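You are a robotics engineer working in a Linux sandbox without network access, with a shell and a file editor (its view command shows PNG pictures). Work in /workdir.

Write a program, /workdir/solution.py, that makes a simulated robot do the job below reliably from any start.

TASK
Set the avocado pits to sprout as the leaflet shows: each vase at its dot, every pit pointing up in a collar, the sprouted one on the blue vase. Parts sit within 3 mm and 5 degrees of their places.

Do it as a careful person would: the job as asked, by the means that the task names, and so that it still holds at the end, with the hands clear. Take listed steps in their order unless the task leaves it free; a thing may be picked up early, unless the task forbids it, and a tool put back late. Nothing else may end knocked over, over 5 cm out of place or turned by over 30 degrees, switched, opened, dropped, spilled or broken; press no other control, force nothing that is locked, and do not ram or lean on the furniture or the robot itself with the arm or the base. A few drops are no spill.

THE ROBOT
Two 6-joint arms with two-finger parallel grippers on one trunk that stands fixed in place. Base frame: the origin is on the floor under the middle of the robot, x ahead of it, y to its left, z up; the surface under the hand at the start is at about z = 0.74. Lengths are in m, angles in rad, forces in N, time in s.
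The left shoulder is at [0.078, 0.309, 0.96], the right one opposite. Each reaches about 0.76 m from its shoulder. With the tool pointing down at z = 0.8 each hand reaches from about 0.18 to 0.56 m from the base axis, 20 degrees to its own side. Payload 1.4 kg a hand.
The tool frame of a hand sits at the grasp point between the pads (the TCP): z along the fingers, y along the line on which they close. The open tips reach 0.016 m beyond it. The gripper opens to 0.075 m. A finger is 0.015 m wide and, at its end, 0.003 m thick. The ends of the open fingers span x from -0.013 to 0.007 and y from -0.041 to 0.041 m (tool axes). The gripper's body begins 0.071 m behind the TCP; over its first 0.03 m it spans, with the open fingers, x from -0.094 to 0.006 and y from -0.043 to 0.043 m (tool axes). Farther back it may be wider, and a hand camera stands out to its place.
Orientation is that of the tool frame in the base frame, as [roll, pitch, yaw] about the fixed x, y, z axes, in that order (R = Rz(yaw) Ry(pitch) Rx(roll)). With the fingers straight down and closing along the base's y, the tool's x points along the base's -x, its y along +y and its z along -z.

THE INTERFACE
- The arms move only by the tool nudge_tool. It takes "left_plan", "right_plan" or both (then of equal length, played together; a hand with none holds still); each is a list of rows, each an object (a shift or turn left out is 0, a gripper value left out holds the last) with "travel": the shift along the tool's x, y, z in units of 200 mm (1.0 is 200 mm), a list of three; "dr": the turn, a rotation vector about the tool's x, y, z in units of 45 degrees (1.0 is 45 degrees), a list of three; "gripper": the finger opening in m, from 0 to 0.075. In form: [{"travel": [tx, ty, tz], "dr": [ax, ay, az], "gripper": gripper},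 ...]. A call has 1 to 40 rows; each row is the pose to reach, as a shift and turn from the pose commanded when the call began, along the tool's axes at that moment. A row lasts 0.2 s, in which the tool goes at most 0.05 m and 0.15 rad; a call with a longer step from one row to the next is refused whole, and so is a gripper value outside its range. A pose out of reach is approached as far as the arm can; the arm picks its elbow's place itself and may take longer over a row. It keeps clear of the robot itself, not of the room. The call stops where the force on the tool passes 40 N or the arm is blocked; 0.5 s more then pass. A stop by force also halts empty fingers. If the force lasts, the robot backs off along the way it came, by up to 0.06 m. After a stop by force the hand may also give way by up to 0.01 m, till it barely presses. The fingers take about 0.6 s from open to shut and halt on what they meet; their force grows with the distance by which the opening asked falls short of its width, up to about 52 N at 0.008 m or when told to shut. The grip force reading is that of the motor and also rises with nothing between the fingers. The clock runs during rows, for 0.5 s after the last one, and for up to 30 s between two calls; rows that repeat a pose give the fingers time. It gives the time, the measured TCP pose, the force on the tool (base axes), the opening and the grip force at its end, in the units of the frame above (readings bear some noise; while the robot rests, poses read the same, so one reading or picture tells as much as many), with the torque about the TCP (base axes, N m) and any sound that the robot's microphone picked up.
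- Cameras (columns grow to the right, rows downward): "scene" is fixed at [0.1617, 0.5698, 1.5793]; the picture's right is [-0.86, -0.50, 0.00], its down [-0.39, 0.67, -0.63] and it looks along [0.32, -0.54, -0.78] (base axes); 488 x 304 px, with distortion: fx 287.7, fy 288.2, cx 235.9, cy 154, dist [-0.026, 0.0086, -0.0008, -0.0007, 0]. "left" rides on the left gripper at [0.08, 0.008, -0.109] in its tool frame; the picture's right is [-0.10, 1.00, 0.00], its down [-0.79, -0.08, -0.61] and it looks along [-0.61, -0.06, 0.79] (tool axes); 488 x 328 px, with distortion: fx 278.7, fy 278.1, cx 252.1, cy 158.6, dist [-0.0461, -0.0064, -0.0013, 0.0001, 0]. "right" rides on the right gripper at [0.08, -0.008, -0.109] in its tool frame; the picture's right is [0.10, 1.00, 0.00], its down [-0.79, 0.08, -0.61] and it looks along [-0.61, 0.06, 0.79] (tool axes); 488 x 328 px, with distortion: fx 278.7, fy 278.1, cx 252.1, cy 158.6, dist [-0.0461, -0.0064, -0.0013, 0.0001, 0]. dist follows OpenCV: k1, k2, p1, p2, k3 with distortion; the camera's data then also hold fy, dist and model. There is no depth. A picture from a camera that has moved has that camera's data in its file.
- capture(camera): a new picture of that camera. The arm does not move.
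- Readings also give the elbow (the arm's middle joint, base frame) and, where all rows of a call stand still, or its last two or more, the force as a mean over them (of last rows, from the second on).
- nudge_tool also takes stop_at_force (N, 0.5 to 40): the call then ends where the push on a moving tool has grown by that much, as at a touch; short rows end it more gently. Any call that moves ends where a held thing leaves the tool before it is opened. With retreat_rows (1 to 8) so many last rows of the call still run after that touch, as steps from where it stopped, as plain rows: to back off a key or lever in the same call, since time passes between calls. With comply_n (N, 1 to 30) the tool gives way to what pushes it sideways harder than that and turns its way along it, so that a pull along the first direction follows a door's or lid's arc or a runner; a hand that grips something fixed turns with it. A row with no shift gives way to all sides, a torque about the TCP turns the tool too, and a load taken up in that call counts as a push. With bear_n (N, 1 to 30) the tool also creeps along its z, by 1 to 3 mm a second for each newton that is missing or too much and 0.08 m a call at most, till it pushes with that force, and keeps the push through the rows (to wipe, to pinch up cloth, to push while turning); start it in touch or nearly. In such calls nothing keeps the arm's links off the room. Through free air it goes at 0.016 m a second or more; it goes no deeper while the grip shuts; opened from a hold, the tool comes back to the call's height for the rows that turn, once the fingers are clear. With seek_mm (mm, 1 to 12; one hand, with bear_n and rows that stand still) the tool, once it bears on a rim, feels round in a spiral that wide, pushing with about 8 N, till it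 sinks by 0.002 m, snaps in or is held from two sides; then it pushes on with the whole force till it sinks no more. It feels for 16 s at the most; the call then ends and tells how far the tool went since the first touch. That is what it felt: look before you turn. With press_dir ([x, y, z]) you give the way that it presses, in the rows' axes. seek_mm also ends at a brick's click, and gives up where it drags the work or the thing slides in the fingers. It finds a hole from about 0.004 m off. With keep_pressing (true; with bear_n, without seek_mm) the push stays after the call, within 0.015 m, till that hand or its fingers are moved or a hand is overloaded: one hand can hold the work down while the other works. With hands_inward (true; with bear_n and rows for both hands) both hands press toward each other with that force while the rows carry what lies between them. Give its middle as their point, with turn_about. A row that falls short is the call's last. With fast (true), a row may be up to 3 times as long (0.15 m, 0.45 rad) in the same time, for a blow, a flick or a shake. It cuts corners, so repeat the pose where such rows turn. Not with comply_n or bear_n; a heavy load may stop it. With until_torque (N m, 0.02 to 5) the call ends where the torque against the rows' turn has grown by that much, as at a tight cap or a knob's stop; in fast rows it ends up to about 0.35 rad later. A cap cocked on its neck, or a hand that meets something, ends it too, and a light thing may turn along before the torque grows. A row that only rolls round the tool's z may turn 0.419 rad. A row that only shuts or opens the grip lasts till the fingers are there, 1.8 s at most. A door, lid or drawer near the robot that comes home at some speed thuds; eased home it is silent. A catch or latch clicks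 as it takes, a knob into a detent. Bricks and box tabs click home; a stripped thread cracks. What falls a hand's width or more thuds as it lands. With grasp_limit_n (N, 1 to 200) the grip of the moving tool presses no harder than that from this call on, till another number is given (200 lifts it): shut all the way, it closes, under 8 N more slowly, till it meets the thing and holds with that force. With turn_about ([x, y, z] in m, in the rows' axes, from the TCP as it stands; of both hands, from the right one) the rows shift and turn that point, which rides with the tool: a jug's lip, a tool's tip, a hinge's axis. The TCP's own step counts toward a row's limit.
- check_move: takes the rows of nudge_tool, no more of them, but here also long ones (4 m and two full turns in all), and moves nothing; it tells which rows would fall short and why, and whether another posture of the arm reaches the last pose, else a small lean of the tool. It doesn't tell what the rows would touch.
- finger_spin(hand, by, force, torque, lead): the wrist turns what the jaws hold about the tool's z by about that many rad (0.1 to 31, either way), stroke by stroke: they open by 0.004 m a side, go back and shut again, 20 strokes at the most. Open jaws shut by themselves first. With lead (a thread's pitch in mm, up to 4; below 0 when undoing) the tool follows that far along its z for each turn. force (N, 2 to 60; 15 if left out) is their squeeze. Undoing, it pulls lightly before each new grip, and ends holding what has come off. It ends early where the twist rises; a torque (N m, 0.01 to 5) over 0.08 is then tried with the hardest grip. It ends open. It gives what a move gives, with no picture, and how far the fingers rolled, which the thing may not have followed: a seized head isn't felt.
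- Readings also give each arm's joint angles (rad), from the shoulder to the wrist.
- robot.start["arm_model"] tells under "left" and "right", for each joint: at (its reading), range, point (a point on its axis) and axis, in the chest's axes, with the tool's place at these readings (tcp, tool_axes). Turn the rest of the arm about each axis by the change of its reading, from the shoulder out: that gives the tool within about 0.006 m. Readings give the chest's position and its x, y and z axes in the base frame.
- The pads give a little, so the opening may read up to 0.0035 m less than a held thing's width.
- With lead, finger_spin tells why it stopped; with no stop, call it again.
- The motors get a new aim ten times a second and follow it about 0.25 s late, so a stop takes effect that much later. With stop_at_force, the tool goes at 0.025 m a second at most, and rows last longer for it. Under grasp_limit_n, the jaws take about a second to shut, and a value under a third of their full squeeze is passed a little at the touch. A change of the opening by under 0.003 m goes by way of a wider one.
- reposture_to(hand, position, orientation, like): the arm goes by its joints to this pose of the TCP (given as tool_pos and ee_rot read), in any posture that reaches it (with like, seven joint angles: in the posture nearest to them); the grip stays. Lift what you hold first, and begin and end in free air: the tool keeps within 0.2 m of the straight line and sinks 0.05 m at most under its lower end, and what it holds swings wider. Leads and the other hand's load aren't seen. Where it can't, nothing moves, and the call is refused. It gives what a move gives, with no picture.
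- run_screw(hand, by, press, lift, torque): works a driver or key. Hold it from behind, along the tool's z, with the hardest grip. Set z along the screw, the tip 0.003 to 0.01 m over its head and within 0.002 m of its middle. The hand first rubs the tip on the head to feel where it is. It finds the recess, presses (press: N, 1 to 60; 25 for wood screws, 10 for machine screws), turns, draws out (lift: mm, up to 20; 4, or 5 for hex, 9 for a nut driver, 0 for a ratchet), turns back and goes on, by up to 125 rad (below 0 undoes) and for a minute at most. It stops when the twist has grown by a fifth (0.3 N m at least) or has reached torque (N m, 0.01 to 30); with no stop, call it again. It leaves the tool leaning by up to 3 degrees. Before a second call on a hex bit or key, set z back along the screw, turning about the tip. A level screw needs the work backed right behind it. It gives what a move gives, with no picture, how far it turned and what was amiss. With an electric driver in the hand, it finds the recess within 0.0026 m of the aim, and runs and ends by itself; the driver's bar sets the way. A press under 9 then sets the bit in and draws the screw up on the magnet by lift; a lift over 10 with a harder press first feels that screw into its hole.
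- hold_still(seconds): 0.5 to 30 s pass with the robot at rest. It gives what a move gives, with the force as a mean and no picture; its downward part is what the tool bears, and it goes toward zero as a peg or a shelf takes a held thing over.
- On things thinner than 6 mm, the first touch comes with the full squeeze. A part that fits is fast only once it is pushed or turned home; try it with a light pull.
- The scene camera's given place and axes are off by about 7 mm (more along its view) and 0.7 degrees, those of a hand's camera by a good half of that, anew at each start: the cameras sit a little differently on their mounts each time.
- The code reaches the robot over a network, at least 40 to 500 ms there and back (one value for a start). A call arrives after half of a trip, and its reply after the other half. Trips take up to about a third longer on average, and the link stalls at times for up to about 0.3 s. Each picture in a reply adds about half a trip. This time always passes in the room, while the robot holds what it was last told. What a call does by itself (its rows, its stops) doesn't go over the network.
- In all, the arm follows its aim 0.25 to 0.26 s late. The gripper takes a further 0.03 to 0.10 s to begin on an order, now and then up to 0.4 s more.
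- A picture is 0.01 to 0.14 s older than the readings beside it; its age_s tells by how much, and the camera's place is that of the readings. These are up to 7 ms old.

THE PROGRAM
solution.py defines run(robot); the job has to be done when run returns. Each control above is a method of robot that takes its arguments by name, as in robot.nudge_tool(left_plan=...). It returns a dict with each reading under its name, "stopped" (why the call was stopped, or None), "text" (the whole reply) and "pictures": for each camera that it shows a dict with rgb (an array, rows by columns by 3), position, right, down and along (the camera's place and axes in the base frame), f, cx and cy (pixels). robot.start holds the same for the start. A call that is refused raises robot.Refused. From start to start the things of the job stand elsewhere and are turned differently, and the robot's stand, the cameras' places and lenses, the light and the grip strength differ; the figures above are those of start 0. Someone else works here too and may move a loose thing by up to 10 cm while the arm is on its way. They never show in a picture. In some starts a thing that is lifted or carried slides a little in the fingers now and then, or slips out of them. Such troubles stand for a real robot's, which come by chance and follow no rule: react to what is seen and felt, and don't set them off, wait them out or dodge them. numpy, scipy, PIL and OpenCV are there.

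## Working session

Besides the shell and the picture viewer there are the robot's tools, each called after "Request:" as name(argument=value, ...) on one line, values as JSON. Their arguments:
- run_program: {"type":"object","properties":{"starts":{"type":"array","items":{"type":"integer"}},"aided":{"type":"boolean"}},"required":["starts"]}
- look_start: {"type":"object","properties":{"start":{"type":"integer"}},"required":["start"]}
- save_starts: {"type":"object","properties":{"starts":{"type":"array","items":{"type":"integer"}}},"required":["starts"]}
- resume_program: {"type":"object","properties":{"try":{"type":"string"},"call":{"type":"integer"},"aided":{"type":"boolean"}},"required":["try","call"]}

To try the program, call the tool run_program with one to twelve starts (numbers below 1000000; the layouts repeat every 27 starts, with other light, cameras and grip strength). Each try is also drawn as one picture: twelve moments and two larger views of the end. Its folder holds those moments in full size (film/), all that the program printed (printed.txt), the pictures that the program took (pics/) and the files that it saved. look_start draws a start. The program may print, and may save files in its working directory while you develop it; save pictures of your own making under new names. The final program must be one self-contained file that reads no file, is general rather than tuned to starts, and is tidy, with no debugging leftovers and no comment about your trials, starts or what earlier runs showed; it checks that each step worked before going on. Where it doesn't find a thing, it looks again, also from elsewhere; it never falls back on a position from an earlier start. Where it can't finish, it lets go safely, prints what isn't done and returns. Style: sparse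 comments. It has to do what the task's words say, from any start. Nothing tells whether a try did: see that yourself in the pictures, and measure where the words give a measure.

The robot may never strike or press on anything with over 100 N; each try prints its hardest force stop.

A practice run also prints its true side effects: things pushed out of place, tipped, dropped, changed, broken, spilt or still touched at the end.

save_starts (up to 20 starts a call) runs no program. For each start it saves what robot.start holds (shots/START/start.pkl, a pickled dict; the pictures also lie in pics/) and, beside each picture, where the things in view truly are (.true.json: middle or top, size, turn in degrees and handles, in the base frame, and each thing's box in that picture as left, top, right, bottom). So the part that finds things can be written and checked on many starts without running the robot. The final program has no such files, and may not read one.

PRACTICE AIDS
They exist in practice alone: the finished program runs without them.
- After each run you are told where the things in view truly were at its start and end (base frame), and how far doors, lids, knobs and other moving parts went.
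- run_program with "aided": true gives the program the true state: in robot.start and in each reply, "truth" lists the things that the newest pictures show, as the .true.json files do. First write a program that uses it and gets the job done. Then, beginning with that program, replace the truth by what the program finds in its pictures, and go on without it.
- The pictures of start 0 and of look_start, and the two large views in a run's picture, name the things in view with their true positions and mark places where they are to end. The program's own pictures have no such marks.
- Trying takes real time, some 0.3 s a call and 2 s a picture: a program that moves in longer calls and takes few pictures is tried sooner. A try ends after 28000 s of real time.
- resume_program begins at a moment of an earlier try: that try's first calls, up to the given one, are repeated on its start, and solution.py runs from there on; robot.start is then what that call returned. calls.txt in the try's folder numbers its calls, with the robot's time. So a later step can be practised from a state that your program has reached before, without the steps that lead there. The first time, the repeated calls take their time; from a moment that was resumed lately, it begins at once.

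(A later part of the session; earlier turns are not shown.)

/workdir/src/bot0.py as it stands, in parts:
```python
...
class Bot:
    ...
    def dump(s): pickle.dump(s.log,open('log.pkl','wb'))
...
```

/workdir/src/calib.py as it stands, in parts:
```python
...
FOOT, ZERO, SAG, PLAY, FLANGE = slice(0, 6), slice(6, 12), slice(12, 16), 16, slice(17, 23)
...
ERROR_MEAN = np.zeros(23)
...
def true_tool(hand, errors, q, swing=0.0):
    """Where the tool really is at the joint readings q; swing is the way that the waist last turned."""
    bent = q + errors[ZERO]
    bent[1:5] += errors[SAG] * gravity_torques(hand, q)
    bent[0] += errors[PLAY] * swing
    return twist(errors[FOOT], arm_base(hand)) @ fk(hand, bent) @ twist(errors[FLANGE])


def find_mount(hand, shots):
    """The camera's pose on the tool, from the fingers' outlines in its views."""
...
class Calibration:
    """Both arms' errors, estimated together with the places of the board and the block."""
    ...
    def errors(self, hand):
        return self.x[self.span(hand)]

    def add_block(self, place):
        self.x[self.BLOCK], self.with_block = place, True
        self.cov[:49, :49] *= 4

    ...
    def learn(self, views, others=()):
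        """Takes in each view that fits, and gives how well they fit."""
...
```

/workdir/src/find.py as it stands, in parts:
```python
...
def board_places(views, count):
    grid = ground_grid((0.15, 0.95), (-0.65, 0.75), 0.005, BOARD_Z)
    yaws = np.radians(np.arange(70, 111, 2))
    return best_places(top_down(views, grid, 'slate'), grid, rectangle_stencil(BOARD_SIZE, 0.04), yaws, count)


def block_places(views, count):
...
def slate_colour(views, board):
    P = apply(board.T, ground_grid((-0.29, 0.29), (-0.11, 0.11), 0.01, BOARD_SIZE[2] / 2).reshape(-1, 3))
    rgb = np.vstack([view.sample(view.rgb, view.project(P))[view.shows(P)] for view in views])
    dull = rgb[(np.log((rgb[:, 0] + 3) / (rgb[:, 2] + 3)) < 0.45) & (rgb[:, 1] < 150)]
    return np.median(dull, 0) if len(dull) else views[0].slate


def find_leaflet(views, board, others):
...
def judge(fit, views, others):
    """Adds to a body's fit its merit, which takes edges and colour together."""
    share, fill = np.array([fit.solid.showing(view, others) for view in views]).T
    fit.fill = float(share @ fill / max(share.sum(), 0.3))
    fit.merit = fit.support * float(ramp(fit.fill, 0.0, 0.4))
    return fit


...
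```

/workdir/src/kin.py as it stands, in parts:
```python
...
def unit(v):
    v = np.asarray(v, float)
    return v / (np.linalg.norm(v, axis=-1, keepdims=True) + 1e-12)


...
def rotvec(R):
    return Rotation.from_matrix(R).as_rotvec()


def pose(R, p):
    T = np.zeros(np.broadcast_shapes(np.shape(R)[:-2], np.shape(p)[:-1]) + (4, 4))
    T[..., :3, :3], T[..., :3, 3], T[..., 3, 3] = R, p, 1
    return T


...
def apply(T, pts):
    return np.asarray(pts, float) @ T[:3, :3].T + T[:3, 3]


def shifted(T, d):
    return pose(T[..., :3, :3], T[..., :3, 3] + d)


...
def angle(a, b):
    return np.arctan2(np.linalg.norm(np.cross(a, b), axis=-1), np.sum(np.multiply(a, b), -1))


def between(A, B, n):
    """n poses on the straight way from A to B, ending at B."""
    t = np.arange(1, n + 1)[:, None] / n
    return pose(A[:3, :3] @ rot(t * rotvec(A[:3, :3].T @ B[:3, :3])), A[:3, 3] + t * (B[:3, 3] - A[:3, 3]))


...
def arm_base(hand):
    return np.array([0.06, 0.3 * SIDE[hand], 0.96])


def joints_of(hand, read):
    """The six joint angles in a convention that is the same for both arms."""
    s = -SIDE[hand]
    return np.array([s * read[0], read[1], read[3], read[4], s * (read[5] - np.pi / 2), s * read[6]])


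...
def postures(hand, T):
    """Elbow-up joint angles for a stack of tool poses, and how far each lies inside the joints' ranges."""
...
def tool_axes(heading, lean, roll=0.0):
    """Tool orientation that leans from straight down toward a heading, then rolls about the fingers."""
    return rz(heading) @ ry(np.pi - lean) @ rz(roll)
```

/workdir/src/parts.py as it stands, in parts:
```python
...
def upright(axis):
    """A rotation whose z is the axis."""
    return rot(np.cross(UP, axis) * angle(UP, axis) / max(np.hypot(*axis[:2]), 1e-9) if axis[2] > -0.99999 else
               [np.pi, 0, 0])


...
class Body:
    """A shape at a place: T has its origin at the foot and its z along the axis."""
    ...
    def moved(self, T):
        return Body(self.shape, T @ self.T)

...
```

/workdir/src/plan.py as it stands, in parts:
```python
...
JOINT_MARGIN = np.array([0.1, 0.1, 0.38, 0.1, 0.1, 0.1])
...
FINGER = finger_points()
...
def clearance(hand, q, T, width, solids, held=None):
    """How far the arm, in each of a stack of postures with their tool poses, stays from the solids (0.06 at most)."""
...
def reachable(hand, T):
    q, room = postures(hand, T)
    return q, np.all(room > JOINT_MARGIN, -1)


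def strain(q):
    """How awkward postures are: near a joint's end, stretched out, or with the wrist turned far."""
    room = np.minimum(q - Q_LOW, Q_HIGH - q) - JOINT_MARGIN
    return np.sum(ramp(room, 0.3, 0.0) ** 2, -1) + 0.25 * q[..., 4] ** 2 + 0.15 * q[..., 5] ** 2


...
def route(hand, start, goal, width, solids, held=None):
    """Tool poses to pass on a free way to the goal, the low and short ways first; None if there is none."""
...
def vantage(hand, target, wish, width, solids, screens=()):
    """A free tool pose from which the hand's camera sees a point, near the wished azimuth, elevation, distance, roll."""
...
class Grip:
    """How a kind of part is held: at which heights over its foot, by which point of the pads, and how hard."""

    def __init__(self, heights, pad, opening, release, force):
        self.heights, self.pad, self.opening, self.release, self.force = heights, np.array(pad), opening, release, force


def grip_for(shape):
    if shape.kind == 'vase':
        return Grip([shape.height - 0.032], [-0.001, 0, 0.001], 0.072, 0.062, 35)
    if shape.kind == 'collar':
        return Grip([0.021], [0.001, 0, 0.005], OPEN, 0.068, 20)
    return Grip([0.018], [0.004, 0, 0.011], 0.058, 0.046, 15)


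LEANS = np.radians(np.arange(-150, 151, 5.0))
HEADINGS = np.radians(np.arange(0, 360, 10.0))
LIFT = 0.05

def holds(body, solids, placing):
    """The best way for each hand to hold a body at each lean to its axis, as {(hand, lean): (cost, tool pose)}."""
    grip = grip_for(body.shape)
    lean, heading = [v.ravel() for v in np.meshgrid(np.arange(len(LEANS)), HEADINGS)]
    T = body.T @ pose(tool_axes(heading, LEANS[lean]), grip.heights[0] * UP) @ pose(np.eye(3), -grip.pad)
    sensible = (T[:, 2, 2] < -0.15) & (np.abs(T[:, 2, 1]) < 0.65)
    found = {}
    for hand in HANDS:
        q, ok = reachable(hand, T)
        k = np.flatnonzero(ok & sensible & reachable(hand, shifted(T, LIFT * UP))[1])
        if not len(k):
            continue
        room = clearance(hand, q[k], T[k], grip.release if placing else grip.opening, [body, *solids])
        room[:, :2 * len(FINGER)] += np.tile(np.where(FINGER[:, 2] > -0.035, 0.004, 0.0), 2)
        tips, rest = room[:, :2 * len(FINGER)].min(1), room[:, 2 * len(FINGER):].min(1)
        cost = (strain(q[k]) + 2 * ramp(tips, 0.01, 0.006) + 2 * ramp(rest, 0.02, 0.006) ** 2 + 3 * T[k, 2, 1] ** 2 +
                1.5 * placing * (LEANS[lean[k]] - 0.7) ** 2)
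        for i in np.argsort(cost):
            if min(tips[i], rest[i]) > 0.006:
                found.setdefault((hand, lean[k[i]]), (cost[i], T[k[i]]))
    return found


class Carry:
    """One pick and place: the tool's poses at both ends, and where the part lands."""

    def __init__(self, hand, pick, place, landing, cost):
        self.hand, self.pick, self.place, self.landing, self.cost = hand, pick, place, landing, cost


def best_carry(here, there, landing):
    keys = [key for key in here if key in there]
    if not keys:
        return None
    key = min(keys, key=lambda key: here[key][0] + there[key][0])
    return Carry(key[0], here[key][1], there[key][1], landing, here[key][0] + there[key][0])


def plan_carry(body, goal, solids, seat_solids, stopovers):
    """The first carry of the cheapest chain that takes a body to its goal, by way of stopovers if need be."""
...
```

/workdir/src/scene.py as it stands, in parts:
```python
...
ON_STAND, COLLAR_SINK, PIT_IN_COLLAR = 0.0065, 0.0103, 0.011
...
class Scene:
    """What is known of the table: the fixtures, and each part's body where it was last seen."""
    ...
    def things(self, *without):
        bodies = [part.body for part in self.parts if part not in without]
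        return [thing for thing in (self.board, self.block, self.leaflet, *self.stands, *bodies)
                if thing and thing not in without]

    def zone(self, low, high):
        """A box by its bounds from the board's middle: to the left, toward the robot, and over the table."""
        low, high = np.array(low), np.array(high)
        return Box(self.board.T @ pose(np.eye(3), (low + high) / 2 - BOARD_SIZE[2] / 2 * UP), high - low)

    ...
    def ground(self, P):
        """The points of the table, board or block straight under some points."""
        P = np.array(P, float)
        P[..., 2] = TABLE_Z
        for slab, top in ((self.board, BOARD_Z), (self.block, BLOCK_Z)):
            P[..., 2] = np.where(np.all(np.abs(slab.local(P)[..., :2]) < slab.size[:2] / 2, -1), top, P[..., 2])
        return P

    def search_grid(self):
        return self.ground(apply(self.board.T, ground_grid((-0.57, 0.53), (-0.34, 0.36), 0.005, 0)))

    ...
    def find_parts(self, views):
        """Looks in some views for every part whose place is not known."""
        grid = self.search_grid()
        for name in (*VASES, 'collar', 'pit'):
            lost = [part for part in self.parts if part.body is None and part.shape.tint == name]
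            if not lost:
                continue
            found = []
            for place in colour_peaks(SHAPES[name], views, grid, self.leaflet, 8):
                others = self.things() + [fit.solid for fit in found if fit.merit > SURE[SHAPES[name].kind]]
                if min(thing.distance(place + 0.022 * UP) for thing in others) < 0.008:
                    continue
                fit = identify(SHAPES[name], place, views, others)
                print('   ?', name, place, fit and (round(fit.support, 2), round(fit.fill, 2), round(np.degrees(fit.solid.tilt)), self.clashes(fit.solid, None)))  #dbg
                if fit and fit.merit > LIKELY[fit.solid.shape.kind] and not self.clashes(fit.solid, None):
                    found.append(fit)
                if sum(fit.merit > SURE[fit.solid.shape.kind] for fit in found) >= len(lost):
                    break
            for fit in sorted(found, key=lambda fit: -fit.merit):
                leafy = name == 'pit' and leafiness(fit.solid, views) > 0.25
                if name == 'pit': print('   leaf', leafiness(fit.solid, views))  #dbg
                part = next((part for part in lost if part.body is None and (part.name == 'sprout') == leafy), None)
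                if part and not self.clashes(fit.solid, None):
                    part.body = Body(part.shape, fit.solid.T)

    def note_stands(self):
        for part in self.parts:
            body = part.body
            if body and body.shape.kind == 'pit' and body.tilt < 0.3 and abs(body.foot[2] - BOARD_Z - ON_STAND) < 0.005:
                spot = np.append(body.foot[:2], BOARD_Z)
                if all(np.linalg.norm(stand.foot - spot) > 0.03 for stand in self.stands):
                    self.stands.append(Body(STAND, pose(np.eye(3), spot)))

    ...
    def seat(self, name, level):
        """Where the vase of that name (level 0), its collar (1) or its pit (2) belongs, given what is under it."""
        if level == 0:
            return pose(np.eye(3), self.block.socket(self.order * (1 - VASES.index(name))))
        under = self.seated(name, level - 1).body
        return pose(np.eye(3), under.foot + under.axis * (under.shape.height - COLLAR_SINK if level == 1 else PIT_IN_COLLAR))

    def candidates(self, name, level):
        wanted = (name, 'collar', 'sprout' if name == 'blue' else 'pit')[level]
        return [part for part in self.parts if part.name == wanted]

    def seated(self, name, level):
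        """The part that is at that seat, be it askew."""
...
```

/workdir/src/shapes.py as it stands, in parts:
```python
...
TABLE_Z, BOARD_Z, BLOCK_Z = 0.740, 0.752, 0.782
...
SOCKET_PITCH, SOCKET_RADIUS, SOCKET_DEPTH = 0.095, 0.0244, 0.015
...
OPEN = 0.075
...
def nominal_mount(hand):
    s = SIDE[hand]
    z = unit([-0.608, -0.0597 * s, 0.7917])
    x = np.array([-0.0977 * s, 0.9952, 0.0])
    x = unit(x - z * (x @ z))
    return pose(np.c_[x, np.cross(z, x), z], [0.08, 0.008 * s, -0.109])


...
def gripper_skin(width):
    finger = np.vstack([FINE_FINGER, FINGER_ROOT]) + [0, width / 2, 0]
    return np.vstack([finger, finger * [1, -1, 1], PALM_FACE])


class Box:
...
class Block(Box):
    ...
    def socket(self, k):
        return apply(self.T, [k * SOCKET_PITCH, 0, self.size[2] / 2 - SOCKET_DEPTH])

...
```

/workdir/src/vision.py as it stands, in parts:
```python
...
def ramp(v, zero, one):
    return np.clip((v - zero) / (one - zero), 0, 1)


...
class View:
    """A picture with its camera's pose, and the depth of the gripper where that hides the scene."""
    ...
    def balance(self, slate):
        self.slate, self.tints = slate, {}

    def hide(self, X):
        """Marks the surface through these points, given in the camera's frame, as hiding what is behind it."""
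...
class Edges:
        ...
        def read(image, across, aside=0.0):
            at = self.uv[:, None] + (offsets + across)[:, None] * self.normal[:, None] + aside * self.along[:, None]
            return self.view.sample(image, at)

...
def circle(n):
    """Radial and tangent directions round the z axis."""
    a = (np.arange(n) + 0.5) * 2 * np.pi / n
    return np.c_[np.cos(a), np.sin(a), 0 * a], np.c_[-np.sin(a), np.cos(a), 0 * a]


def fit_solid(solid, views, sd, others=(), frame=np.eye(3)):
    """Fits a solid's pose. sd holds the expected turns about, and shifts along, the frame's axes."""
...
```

```bash
cd /workdir; cat > src/arm.py <<'E'
from calib import *


class Arm:
    """One arm, moved in terms of where its tool really is."""

    def __init__(self, robot, hand):
        self.robot, self.hand = robot, hand
        self.errors, self.mount, self.slate = ERROR_MEAN.copy(), nominal_mount(hand), None
        self.q, self.swing, self.stopped = joints_of(hand, robot.start[hand + '_joint angles']), 0.0, None
        self.note(robot.start)
        self.aim = self.read

    def note(self, reply):
        hand, waist = self.hand, self.q[0]
        self.q = joints_of(hand, reply[hand + '_joint angles'])
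        self.read = pose(Rotation.from_euler('xyz', reply[hand + '_ee_rot']).as_matrix(), reply[hand + '_tool_pos'])
        exact = ik(hand, self.read)
        if exact is not None and np.abs(exact - self.q).max() < 0.002:
            self.q = (self.q + exact) / 2
        self.swing = np.clip(self.swing + (self.q[0] - waist) / max(-self.errors[PLAY], 1e-4), -1, 1)
        self.width = reply[hand + '_width']
        self.force = np.array(reply.get(hand + '_mean force', reply[hand + '_contact_force']))

    @property
    def tool(self):
        return true_tool(self.hand, self.errors, self.q, self.swing)

    def joints_for(self, T):
        """The joint readings at which the tool really is at T."""
        q = postures(self.hand, T)[0]
        turn = q[0] - postures(self.hand, self.tool)[0][0]
        swing = np.sign(turn) if abs(turn) > 0.0006 else self.swing
        for _ in range(3):
            q = postures(self.hand, fk(self.hand, q) @ inv(true_tool(self.hand, self.errors, q, swing)) @ T)[0]
        return np.clip(q, Q_LOW, Q_HIGH)

    def send(self, aims, opening=None, **options):
        """Plays a list of commanded poses; False if the robot stopped on the way."""
        for first in range(0, len(aims), 40):
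            rows = []
            for T in aims[first:first + 40]:
                D = inv(self.aim) @ T
                rows.append({'travel': (D[:3, 3] / 0.2).tolist(), 'dr': (rotvec(D[:3, :3]) / (np.pi / 4)).tolist()})
                if opening is not None:
                    rows[-1]['gripper'] = float(opening)
            reply = self.robot.nudge_tool(**{self.hand + '_plan': rows}, **options)
            self.note(reply)
            self.stopped = reply['stopped']
            self.aim = self.read if self.stopped else T
            if self.stopped: print('    STOP', self.stopped, self.force, self.width)  #dbg
            if self.stopped:
                return False
        return True

    def travel(self, poses, opening=None):
        """Goes through tool poses, by the joints."""
        way = [postures(self.hand, self.aim)[0], *map(self.joints_for, poses)]
        aims = []
        for a, b in zip(way[:-1], way[1:]):
            shift, turn = gap(fk(self.hand, a), fk(self.hand, b))
            n = int(max(np.abs(b - a).max() / 0.08, shift / 0.025, turn / 0.08)) + 2
            while True:
                part = fk(self.hand, a + (b - a) * (1 - np.cos(np.linspace(0, np.pi, n + 1)))[:, None] / 2)
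                if np.all(np.array([gap(A, B) for A, B in zip(part[:-1], part[1:])]) < [0.045, 0.14]):
                    break
                n += 2
            aims += list(part[1:])
        return self.send(aims + aims[-1:], opening)

    def glide(self, aim, step=0.008, **options):
        """Goes straight to a commanded pose."""
        shift, turn = gap(self.aim, aim)
        return self.send([*between(self.aim, aim, int(max(shift / step, turn / 0.05)) + 1), aim], **options)

    def move(self, T, **options):
        """Takes the tool straight to T, allowing for the way that it now trails its command."""
        return self.glide(self.aim @ inv(fk(self.hand, self.q)) @ fk(self.hand, self.joints_for(T)), **options)

    def settle(self, T, within, **options):
        """Moves to T, and again while the joints' friction leaves the tool short of it."""
        for _ in range(4):
            if gap(self.tool, T)[0] < within and gap(self.tool, T)[1] < 0.008:
                break
            if not self.move(T, **options):
                return False
        return True

    def grip(self, opening, **options):
        return self.send([self.aim] * 3, opening, **options)

    def look(self):
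        return self.view(self.robot.capture(camera=self.hand)['pictures'][self.hand])

    def view(self, pic):
        view = View(pic, self.tool @ self.mount)
        view.pic, view.hand, view.q, view.swing, view.width = pic, self.hand, self.q, self.swing, self.width
        self.prepare(view)
        return view

    def prepare(self, view):
        view.hide(apply(inv(self.mount), gripper_skin(view.width)))
        if self.slate is not None:
            view.balance(self.slate)
E
python - <<'E'
s=open('/workdir/src/plan.py').read()
s=s.replace("def __init__(self, heights, pad, opening, release, force):\n        self.heights, self.pad, self.opening, self.release, self.force = heights,","def __init__(self, height, pad, opening, release, force):\n        self.height, self.pad, self.opening, self.release, self.force = height,")
s=s.replace("at which heights","at which height").replace("Grip([shape.height - 0.032],","Grip(shape.height - 0.032,").replace("Grip([0.021],","Grip(0.021,").replace("Grip([0.018],","Grip(0.018,").replace("grip.heights[0]","grip.height")
i=s.index("def holds("); j=s.index("class Carry")
s=s[:i]+'''def grasp_costs(hand, T, width, solids):
    """What speaks against each of a stack of tool poses at a part; infinite where it is out of reach or too tight."""
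    q, ok = reachable(hand, T)
    k = np.flatnonzero(ok & (T[:, 2, 2] < -0.15) & (np.abs(T[:, 2, 1]) < 0.65) & reachable(hand, shifted(T, LIFT * UP))[1])
    costs = np.full(len(T), np.inf)
    if len(k):
        room = clearance(hand, q[k], T[k], width, solids)
        tips, rest = room[:, :2 * len(FINGER)].min(1), room[:, 2 * len(FINGER):].min(1)
        cost = strain(q[k]) + 2 * ramp(tips, 0.006, 0.002) + 2 * ramp(rest, 0.02, 0.006) ** 2 + 3 * T[k, 2, 1] ** 2
        costs[k] = np.where((tips > 0.002) & (rest > 0.006), cost, np.inf)
    return costs


def holds(body, solids, placing):
    """The best way for each hand to hold a body at each lean to its axis, as {(hand, lean): (cost, tool pose)}."""
    grip = grip_for(body.shape)
    heading, lean = np.meshgrid(HEADINGS, LEANS)
    T = body.T @ pose(tool_axes(heading, lean), grip.height * UP) @ pose(np.eye(3), -grip.pad)
    found = {}
    for hand in HANDS:
        costs = grasp_costs(hand, T.reshape(-1, 4, 4), grip.release if placing else grip.opening, [body, *solids])
        costs = costs.reshape(lean.shape) + 1.5 * placing * (lean - 0.7) ** 2
        found.update({(hand, i): (costs[i, j], T[i, j]) for i, j in enumerate(costs.argmin(1)) if costs[i, j] < np.inf})
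    return found


def set_down(hand, held, goal, solids):
    """The cost and the pose of the best way to put a held body at a goal."""
    T = goal.T @ pose(rz(np.radians(np.arange(0, 360, 3.0))), np.zeros(3)) @ inv(held.T)
    costs = grasp_costs(hand, T, grip_for(held.shape).release, solids)
    return costs.min(), T[costs.argmin()]


def aligned(held, goal, like):
    """The tool pose nearest to another that puts a held body at a goal."""
    M = goal.T[:3, :3].T @ like[:3, :3] @ held.T[:3, :3]
    return goal.T @ pose(rz(np.arctan2(M[1, 0] - M[0, 1], M[0, 0] + M[1, 1])), np.zeros(3)) @ inv(held.T)


def stand_off(hand, T, width, solids):
    """A pose to look from, with a free straight way from there to T."""
    tightest = min(clearance(hand, postures(hand, T[None])[0], T[None], width, solids).min(), 0.005) - 0.001
    for back, up in [(0.06, 0.015), (0.045, 0.03), (0.03, 0.045), (0.015, 0.06), (0.0, 0.075), (0.0, LIFT)]:
        away = shifted(T, up * UP - back * T[:3, 2])
        way = between(T, away, 12)
        q, room = postures(hand, way)
        if np.all(room > JOINT_MARGIN / 2) and clearance(hand, q, way, width, solids).min() > tightest:
            break
    return away


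'''+s[j:]
s=s.replace('''the tool's poses at both ends, and where the part lands."""

    def __init__(self, hand, pick, place, landing, cost):
        self.hand, self.pick, self.place, self.landing, self.cost = hand, pick, place, landing, cost''','''the tool's pose at the pick, and where the part lands."""

    def __init__(self, hand, pick, landing, cost):
        self.hand, self.pick, self.landing, self.cost = hand, pick, landing, cost''').replace("here[key][1], there[key][1], landing","here[key][1], landing")
open('/workdir/src/plan.py','w').write(s)
E
cat > src/job.py <<'E'
from arm import *
from scene import *

PARK = {'left': pose(tool_axes(0.3, 0), [0.24, 0.45, 1.02]), 'right': pose(tool_axes(-0.1, 0), [0.25, -0.4, 1.02])}
NEARLY_SHUT = 0.004
# Where to look from the board's middle (left, toward the robot), then azimuth, elevation, distance and roll.
SURVEY = {
    'left': [(0.1, 0.14, -0.5, 1.2, 0.33, -0.6), (0.3, -0.05, -0.4, 0.6, 0.4, -0.3), (0.36, 0.03, 0.3, 0.95, 0.38, 0),
             (0.05, -0.03, 0, 0.45, 0.38, 0), (0, 0, -0.1, 0.85, 0.42, 0.6)],
    'right': [(-0.05, 0.14, 0.5, 1.2, 0.33, 0.6), (0.22, 0.05, 0.3, 0.65, 0.45, 0.3), (-0.05, -0.03, 0, 0.45, 0.38, 0),
              (-0.22, 0.03, -0.2, 0.8, 0.34, 0), (0, 0, 0.1, 0.85, 0.42, -0.6)],
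}


class Trouble(Exception):
    pass


class Job:
    def __init__(self, robot):
        self.robot, self.scene = robot, None
        self.arms = {hand: Arm(robot, hand) for hand in HANDS}
        self.busy = None

    def obstacles(self, hand, *without):
        other = PARK['right' if hand == 'left' else 'left']
        return self.scene.obstacles(*without) + [Box(shifted(other, 0.16 * UP), [0.26, 0.18, 0.38])]

    def use(self, hand):
        """Gives an arm, with the other one out of its way."""
        if self.busy not in (None, hand):
            self.go(self.arms[self.busy], PARK[self.busy])
        self.busy = hand
        return self.arms[hand]

    def go(self, arm, T, opening=None, held=None):
        way = route(arm.hand, arm.tool, T, max(arm.width, opening or 0), self.obstacles(arm.hand), held)
        if way is None:
            raise Trouble('no free way for the %s arm' % arm.hand)
        return arm.travel(way, opening)

    def look_at(self, hand, target, azimuth, *wish, width=OPEN, without=()):
        """A view of a point from about an azimuth to the arm's own direction; None where the hand cannot get one."""
        x, y, _ = target - arm_base(hand)
        solids = self.obstacles(hand)
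        if any(part.body is None for part in self.scene.parts):
            solids.append(self.scene.zone((-0.6, -0.3, 0), (0.6, 0.3, 0.12)))
        T = vantage(hand, target, (np.arctan2(y, x) + azimuth, *wish), width, solids, self.scene.things(*without))
        if T is None:
            return None
        arm = self.use(hand)
        self.go(arm, T, width)
        return arm.look()

    def sweep(self, hand, spots):
        looks = [self.look_at(hand, apply(self.scene.board.T, [left, near, 0.04]), *wish, width=NEARLY_SHUT,
                              without=[self.scene.block, *self.scene.parts]) for left, near, *wish in spots]
        return [view for view in looks if view]

    def survey(self):
        """Finds the board, calibrates the arms on it and on the block, and finds everything else."""
        opened, views = [], []
        for hand, arm in self.arms.items():
            arm.travel([PARK[hand]], OPEN)
        for hand in ('right', 'left'):
            arm = self.arms[hand]
            arm.travel([pose(tool_axes(-0.25 * SIDE[hand], 0.35), [0.3, 0.03 + 0.17 * SIDE[hand], 1.08])])
            opened.append(arm.look())
            arm.grip(NEARLY_SHUT)
            views.append(arm.look())
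            if hand == 'right':
                arm.travel([PARK[hand]])
        self.busy = 'left'
        self.scene = scene = Scene(self.calibrate(views, opened).board)
        for hand in HANDS:
            views += self.sweep(hand, SURVEY[hand])
        calibration = self.calibrate(views, opened)
        calibration.add_block(block_places(views, 1)[0])
        supports = calibration.learn(views)
        print('calibration', supports)  #dbg
        if np.median(supports) < 0.6:
            raise Trouble('the block was not found')
        self.adopt(calibration, views)
        scene.board, scene.block = calibration.board, calibration.block
        scene.leaflet = find_leaflet(views[::2], scene.board, scene.things()).solid
        scene.find_parts(views)
        scene.note_stands()
        dots = scene.dots(views, 1)
        print('dots', dots)  #dbg
        scene.order = 1 if np.nanmean(dots) > 0.12 else -1

    def calibrate(self, views, opened):
        for hand, arm in self.arms.items():
            arm.mount = find_mount(hand, [view for view in opened + views if view.hand == hand][:5])[0]
        for view in views:
            self.arms[view.hand].prepare(view)
        calibration = Calibration({hand: arm.mount for hand, arm in self.arms.items()}, board_places(views[:2], 1)[0])
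        calibration.learn(views)
        self.adopt(calibration, views)
        return calibration

    def adopt(self, calibration, views):
        for hand, arm in self.arms.items():
            own = [view for view in views if view.hand == hand]
            arm.errors, arm.slate = calibration.errors(hand), slate_colour(own, calibration.board)
            for view in own:
                view.balance(arm.slate)

    def track(self, part, views, shift=0.004, level=True):
        """Measures a part anew near where it is thought to be; False if it is not there."""
        others, body = self.scene.things(part), part.body
        fits = [judge(fit_solid(body, views, [0.08] * 3 + [shift] * 3, others), views, others)]
        rest = level and self.scene.levelled(fits[0].solid if fits[0].merit > 0.4 else body, part)
        if rest:
            sd = [0.02 if body.shape.kind == 'pit' else 0.004] * 3 + [shift, shift, 0.001]
            fits.append(judge(fit_solid(rest, views, sd, others), views, others))
            fits[-1].merit += 0.06
        fit = max(fits, key=lambda fit: fit.merit)
        print('    track', part.name, [(f.count, round(f.support, 2), round(f.fill, 2), round(np.degrees(f.solid.tilt), 1)) for f in fits], (fit.solid.centre - body.centre) * 1e3)  #dbg
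        self.log('track ' + part.name, fit, views)  #dbg
        if fit.support < 0.4 or fit.fill < 0.12:
            return False
        part.body = fit.solid
        return True

    def pick(self, part, carry):
        """Takes a part; gives its body in the tool's frame, or None."""
        arm, grip = self.use(carry.hand), grip_for(part.shape)
        planned, grasp = part.body, inv(part.body.T) @ carry.pick
        away = stand_off(arm.hand, carry.pick, grip.opening, self.obstacles(arm.hand))
        self.go(arm, away, grip.opening)
        view = arm.look()
        if not self.track(part, [view]):
            part.body = None
            self.scene.find_parts([view])
            return None
        if np.linalg.norm(part.body.centre - planned.centre) > 0.008 or angle(part.body.axis, planned.axis) > 0.15:
            return None
        hold = Body(part.shape, inv(grasp))
        arm.move(shifted(aligned(hold, part.body, carry.pick), 0.003 * UP), stop_at_force=15)
        if arm.stopped or not self.track(part, [arm.look()], 0.002):
            arm.move(away)
            part.body = None
            return None
        arm.settle(aligned(hold, part.body, carry.pick), 0.0006)
        print('    at', (arm.tool - aligned(hold, part.body, carry.pick))[:3, 3] * 1e3, arm.force)  #dbg
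        before = part.body.moved(inv(arm.tool))
        arm.grip(0, grasp_limit_n=grip.force)
        print('    shut', arm.width, (part.body.moved(inv(arm.tool)).foot - before.foot) * 1e3)  #dbg
        if abs(arm.width - 2 * part.shape.radius + 0.001) > 0.004:
            arm.grip(grip.opening)
            arm.move(away)
            part.body = None
            return None
        held = part.body.moved(inv(arm.tool))
        axis = held.axis if part.shape.kind == 'pit' else unit(held.axis * [1, 0, 1])
        middle = (held.foot + grip.height * held.axis) * [1, 0, 1]
        part.body = None
        return Body(part.shape, pose(upright(axis), middle - grip.height * axis))

    def in_hand(self, arm, held, view):
        """Measures a held body anew, since it may have slid in the fingers."""
        body, R = held.moved(arm.tool), arm.tool[:3, :3]
        turn = 0.03 if held.shape.kind == 'pit' else 0.006
        kept = fit_solid(body, [view], [turn, 0.012, turn, 0.0006, 0.0004, 0.0006], (), R)
        slid = fit_solid(body, [view], [turn, 0.08, turn, 0.005, 0.0004, 0.005], (), R)
        fit = slid if slid.support > kept.support + 0.06 else kept
        print('    in hand', [(f.count, round(f.support, 2), f.x[:6] * [57, 57, 57, 1e3, 1e3, 1e3]) for f in (kept, slid)])  #dbg
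        self.log('in hand', fit, [view])  #dbg
        return fit.solid.moved(inv(arm.tool))
E
python - <<'E'
s=open('/workdir/src/scene.py').read()
s=s.replace('''    def search_grid(self):''','''    def levelled(self, body, part):
        """The body stood truly upright on what seems to carry it, or None if it does not seem to stand so."""
        if body.tilt > (0.17 if body.shape.kind == 'vase' else 0.1):
            return None
        if body.shape.kind == 'pit':
            levels = [BOARD_Z + ON_STAND]
        else:
            levels = [*self.ground(body.foot + 0.012 * circle(6)[0])[:, 2], BLOCK_Z - SOCKET_DEPTH]
        z = min(levels, key=lambda level: abs(level - body.foot[2]))
        return Body(body.shape, pose(np.eye(3), [*body.centre[:2], z])) if abs(z - body.foot[2]) < 0.006 else None

    def search_grid(self):''')
s=s.replace("part.body = Body(part.shape, fit.solid.T)","part.body = Body(part.shape, (self.levelled(fit.solid, part) or fit.solid).T)")
s=s.replace("levelled(self, body, part)","levelled(self, body)").replace("self.levelled(fit.solid, part)","self.levelled(fit.solid)")
open('/workdir/src/scene.py','w').write(s)
s=open('/workdir/src/job.py').read().replace("else body, part)","else body)"); open('/workdir/src/job.py','w').write(s)
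E
cat > src/dev.py <<'E'
import pickle,sys,time
from job import *
np.set_printoptions(precision=2,suppress=True,linewidth=200)
class Rec:
    def __init__(s,r): s.r=r; s.start=r.start; s.Refused=r.Refused; s.truth=r.start.get('truth'); s.n=0
    def capture(s,**k):
        x=s.r.capture(**k); s.truth=x.get('truth'); s.n+=1; return x
    def __getattr__(s,n): return getattr(s.r,n)
LOG=[]
def draw(fit,view,k=2):
    im=cv2.resize(np.clip(255*(view.pic['rgb']/255)**.7,0,255).astype(np.uint8),None,fx=k,fy=k,interpolation=cv2.INTER_CUBIC); n=0
    for e in getattr(fit,'edges',[]):
        for u in e.uv:
            if e.view is view: cv2.circle(im,(int((u[0]+.5)*k),int((u[1]+.5)*k)),1,(0,255,0) if fit.agree[n]>.5 else (255,0,255),-1)
            n+=1
    return im
def log(self,tag,fit,views):
    for v in views:
        im=np.ascontiguousarray(draw(fit,v)[::-1,::-1]); cv2.putText(im,'%d %s'%(len(LOG),tag),(5,25),0,.9,(255,0,255),2); cv2.imwrite('fit%03d.jpg'%len(LOG),im[...,::-1])
        LOG.append(dict(tag=tag,pic=v.pic,C=v.C,width=v.width,hand=v.hand,slate=v.slate,mount=self.arms[v.hand].mount,T=fit.solid.T,truth=self.robot.truth))
Job.log=log
def true(job,word,near=None):
    L=[t for t in job.robot.truth or [] if word in t['name']]
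    if near is not None: L=sorted(L,key=lambda t:np.linalg.norm(np.array(t['centre'])-near))[:1]
    return [(t['centre'],t['tilt']) for t in L]
E
cat > solution.py <<'E'
import sys
sys.path.insert(0,'/workdir/src')
from dev import *
WORD=dict(orange='orange',green='green',blue='blue',collar='collar',pit='plain',sprout='sprouted')
def run(robot):
    job=Job(Rec(robot)); job.survey(); sc=job.scene; pickle.dump(sc,open('scene.pkl','wb'))
    print([(p.name,p.body and p.body.centre) for p in sc.parts])
    try:
      a=job.use('left'); T=pose(tool_axes(-0.3,.75),[.47,.18,.80]); job.go(a,shifted(T,.03*UP),.03); a.move(shifted(T,-.022*UP)); a.move(shifted(T,-.04*UP),step=.002,stop_at_force=3); print('touch',a.tool[:3,3]*1e3,a.force); a.move(shifted(T,.03*UP))
      for name,level in [('green',0),('green',1),('green',2)]:
        goal=Body(sc.candidates(name,level)[0].shape,sc.seat(name,level)); under=[sc.seated(name,level-1)] if level==2 else []
        plans=[(plan_carry(p.body,goal,sc.obstacles(p),sc.obstacles(p,*under),lambda:[]),p) for p in sc.candidates(name,level)]
        c,p=min([x for x in plans if x[0]],key=lambda x:x[0].cost); print(name,level,c.hand,c.cost,np.degrees(angle(c.pick[:3,2],-UP)))
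        held=job.pick(p,c); a=job.arms[c.hand]; a.glide(shifted(a.aim,LIFT*UP)); held=job.in_hand(a,held,a.look())
        cost,T=set_down(a.hand,held,goal,sc.obstacles(*under)); job.go(a,shifted(T,.035*UP),held=held)
        def measure():
            v=a.look(); h=job.in_hand(a,held,v); oth=[held.moved(a.tool)]
            if level==0:
                f=fit_solid(sc.block,[v],[.003,.003,.005,.002,.002,.001],sc.things(sc.block,sc.board)+oth); print('    block',f.count,f.support,f.x[:6]*[57,57,57,1e3,1e3,1e3]); job.log('block',f,[v]); return h,f.solid.socket(0),f
            u=sc.seated(name,level-1); f=fit_solid(u.body,[v],[.01,.01,.01,.002,.002,.001],sc.things(u)+oth); print('    under',f.count,f.support,f.x[:6]*[57,57,57,1e3,1e3,1e3]); job.log('under',f,[v])
            return h,f.solid.foot+f.solid.axis*(u.shape.height-COLLAR_SINK if level==1 else PIT_IN_COLLAR),f
        h,g,f=measure(); goal=Body(held.shape,pose(np.eye(3),g)); T=aligned(held,goal,T); a.settle(shifted(T,.021*UP),.0006); h,g,f=measure()
        if level==0:
            a0=a.aim; y=a.tool[:3,1]; r0=a.read[:3,3]
            for d in [2,4,3,2,1,0,-1,0,1,2]:
                a.glide(shifted(a0,y*d/1e3)); v=a.look(); ff=fit_solid(f.solid,[v],[.001,.001,.001,.002,.002,.001],sc.things(sc.block,sc.board)+[held.moved(a.tool)])
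                print('   cmd',d,'read %.2f'%((a.read[:3,3]-r0)@y*1e3),'swing %.2f'%a.swing,'resid',(ff.solid.socket(0)-g)@pose(rz(a.q[0]),[0,0,0])[:3,:3]*1e3)
            h,g,f=measure()
        goal=Body(held.shape,pose(np.eye(3),g)); T=aligned(held,goal,T); a.settle(shifted(T,.019*UP),.0006); print('  err',(a.tool-T)[:3,3]*1e3)
        a.move(shifted(T,-.012*UP),step=.002,stop_at_force=4); print('  stop',(a.tool-T)[:3,3]*1e3,a.force); measure(); print('  true',true(job,WORD[p.name],g))
        a.grip(grip_for(p.shape).release); p.body=held.moved(a.tool); a.move(shifted(a.tool,.03*UP)); a.move(shifted(a.tool,.015*UP-.04*a.tool[:3,2])); job.track(p,[a.look()],level=False)
        print('  true',true(job,WORD[p.name],g),true(job,'block'),p.body.centre*1e3)
      for az,h in((.5,'right'),(-.5,'right'),(0,'left')):
        v=job.look_at(h,p.body.centre,az,.3,.2,0,without=[p]); job.track(p,[v],level=False); print(p.body.axis*57)
      print(job.robot.truth)
    finally: pickle.dump(LOG,open('log.pkl','wb'))
E
python -c "
import sys; sys.path.insert(0,'src'); import dev"
```

```text
(no output)
```

Request:
run_program(starts=[1], aided=true)

```text
start 1: the program crashed; ended at 156 s after 92 calls; force stops 0; side effects: none; picture: runs/009_start1/film.png
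truly, at the start (base frame, m): stone vase block middle [0.539, 0.061, 0.767], turned -91.0 degrees; orange sprouting vase middle [0.549, 0.345, 0.787], turned -116.0 degrees; white pit collar middle [0.383, 0.157, 0.765], turned -3.0 degrees; plain avocado pit middle [0.426, -0.148, 0.781], turned -91.0 degrees; green sprouting vase middle [0.378, 0.271, 0.797], turned -34.0 degrees; white pit collar middle [0.446, 0.038, 0.765], turned -120.0 degrees; plain avocado pit middle [0.505, -0.214, 0.781], turned -91.0 degrees; blue sprouting vase middle [0.636, 0.34, 0.807], turned 8.0 degrees; white pit collar middle [0.34, -0.048, 0.754], turned 128.0 degrees; sprouted avocado pit middle [0.587, -0.15, 0.801], turned -91.0 degrees; short slate board middle [0.509, 0.061, 0.751], turned -91.0 degrees
truly, at the end (base frame, m): stone vase block middle [0.539, 0.061, 0.767], turned -91.0 degrees; orange sprouting vase middle [0.549, 0.345, 0.787], turned -116.0 degrees; white pit collar middle [0.383, 0.157, 0.765], turned -3.0 degrees; plain avocado pit middle [0.426, -0.148, 0.781], turned -91.0 degrees; green sprouting vase middle [0.54, 0.061, 0.809], turned -66.0 degrees; white pit collar middle [0.446, 0.038, 0.765], turned -120.0 degrees; plain avocado pit middle [0.505, -0.214, 0.781], turned -91.0 degrees; blue sprouting vase middle [0.636, 0.34, 0.807], turned 8.0 degrees; white pit collar middle [0.34, -0.048, 0.754], turned 128.0 degrees; sprouted avocado pit middle [0.587, -0.15, 0.801], turned -91.0 degrees; short slate board middle [0.509, 0.061, 0.751], turned -91.0 degrees; sprouter leaflet middle [0.808, 0.023, 0.873], turned -90.0 degrees; red tape gun middle [0.374, 0.719, 0.769], turned 10.0 degrees
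]
    block 100 0.8900813332761398 [-0.02 -0.17 -0.01 -0.41 -0.82  0.63]
   cmd 2 read 1.95 swing 1.00 resid [ 0.01  0.19 -0.17]
   cmd 4 read 3.37 swing 1.00 resid [ 0.07  0.15 -0.18]
   cmd 3 read 3.45 swing 1.00 resid [ 0.09  0.14 -0.19]
   cmd 2 read 2.26 swing 0.20 resid [-0.05  0.2  -0.83]
   cmd 1 read 0.70 swing -1.00 resid [-0.17 -0.41 -0.92]
   cmd 0 read -0.02 swing -1.00 resid [-0.17  0.08 -0.79]
   cmd -1 read -0.60 swing -1.00 resid [-0.13  0.06 -0.74]
   cmd 0 read -0.32 swing -0.98 resid [-0.01  0.23 -0.57]
   cmd 1 read 0.96 swing 0.17 resid [ 0.03  0.17 -0.29]
   cmd 2 read 1.21 swing 0.28 resid [ 0.05  0.16 -0.3 ]
    in hand [(137, 0.57, array([ 0.1 , -0.49, -0.11,  1.54,  0.07,  1.54])), (148, 0.66, array([ 0.12, -3.62, -0.14,  3.18, -0.02, -0.71]))]
    block 100 0.9169402858043942 [-0.04 -0.18 -0.04 -0.47 -0.64  0.33]
  err [ 0.72  0.61 21.14]
    STOP stopped in row 13 (right hand): the force on the tool changed by as much as was asked; the commanded pose now lies on the row's line, as far along as the tool got [-0.3  0.1  3.7] 0.0456
  stop [ 0.15 -0.17  0.62] [-0.3  0.1  3.7]
    in hand [(133, 0.52, array([ 0.13, -0.38, -0.15,  1.39,  0.04,  1.57])), (152, 0.52, array([ 0.28, -4.64, -0.28,  1.18,  0.11,  0.7 ]))]
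    block 122 0.886404954349215 [-0.03 -0.23  0.02  0.26 -0.77 -0.54]
  true [([0.537, 0.059, 0.81], 4)]
    track green [(119, 0.79, 0.91, np.float64(0.7))] [ 2.65  2.14 -2.81]
  true [([0.54, 0.061, 0.809], 0)] [([0.539, 0.061, 0.767], 0)] [544.87  54.28 809.17]
green 1 right 0.0011402988891107651 40.000000000000014
    track collar [(148, 0.85, 0.31, np.float64(0.5)), (148, 0.84, 0.32, np.float64(0.2))] [-0.02  0.34 -0.91]
    track collar [(211, 0.67, 0.08, np.float64(0.3)), (211, 0.68, 0.09, np.float64(0.2))] [ 0.7  -1.01 -0.1 ]
Traceback (most recent call last):
  File "solution.py", line 14, in run
    held=job.pick(p,c); a=job.arms[c.hand]; a.glide(shifted(a.aim,LIFT*UP)); held=job.in_hand(a,held,a.look())
                                                                                  ~~~~~~~~~~~^^^^^^^^^^^^^^^^^
  File "/workdir/src/job.py", line 163, in in_hand
    body, R = held.moved(arm.tool), arm.tool[:3, :3]
              ^^^^^^^^^^
AttributeError: 'NoneType' object has no attribute 'moved'
```

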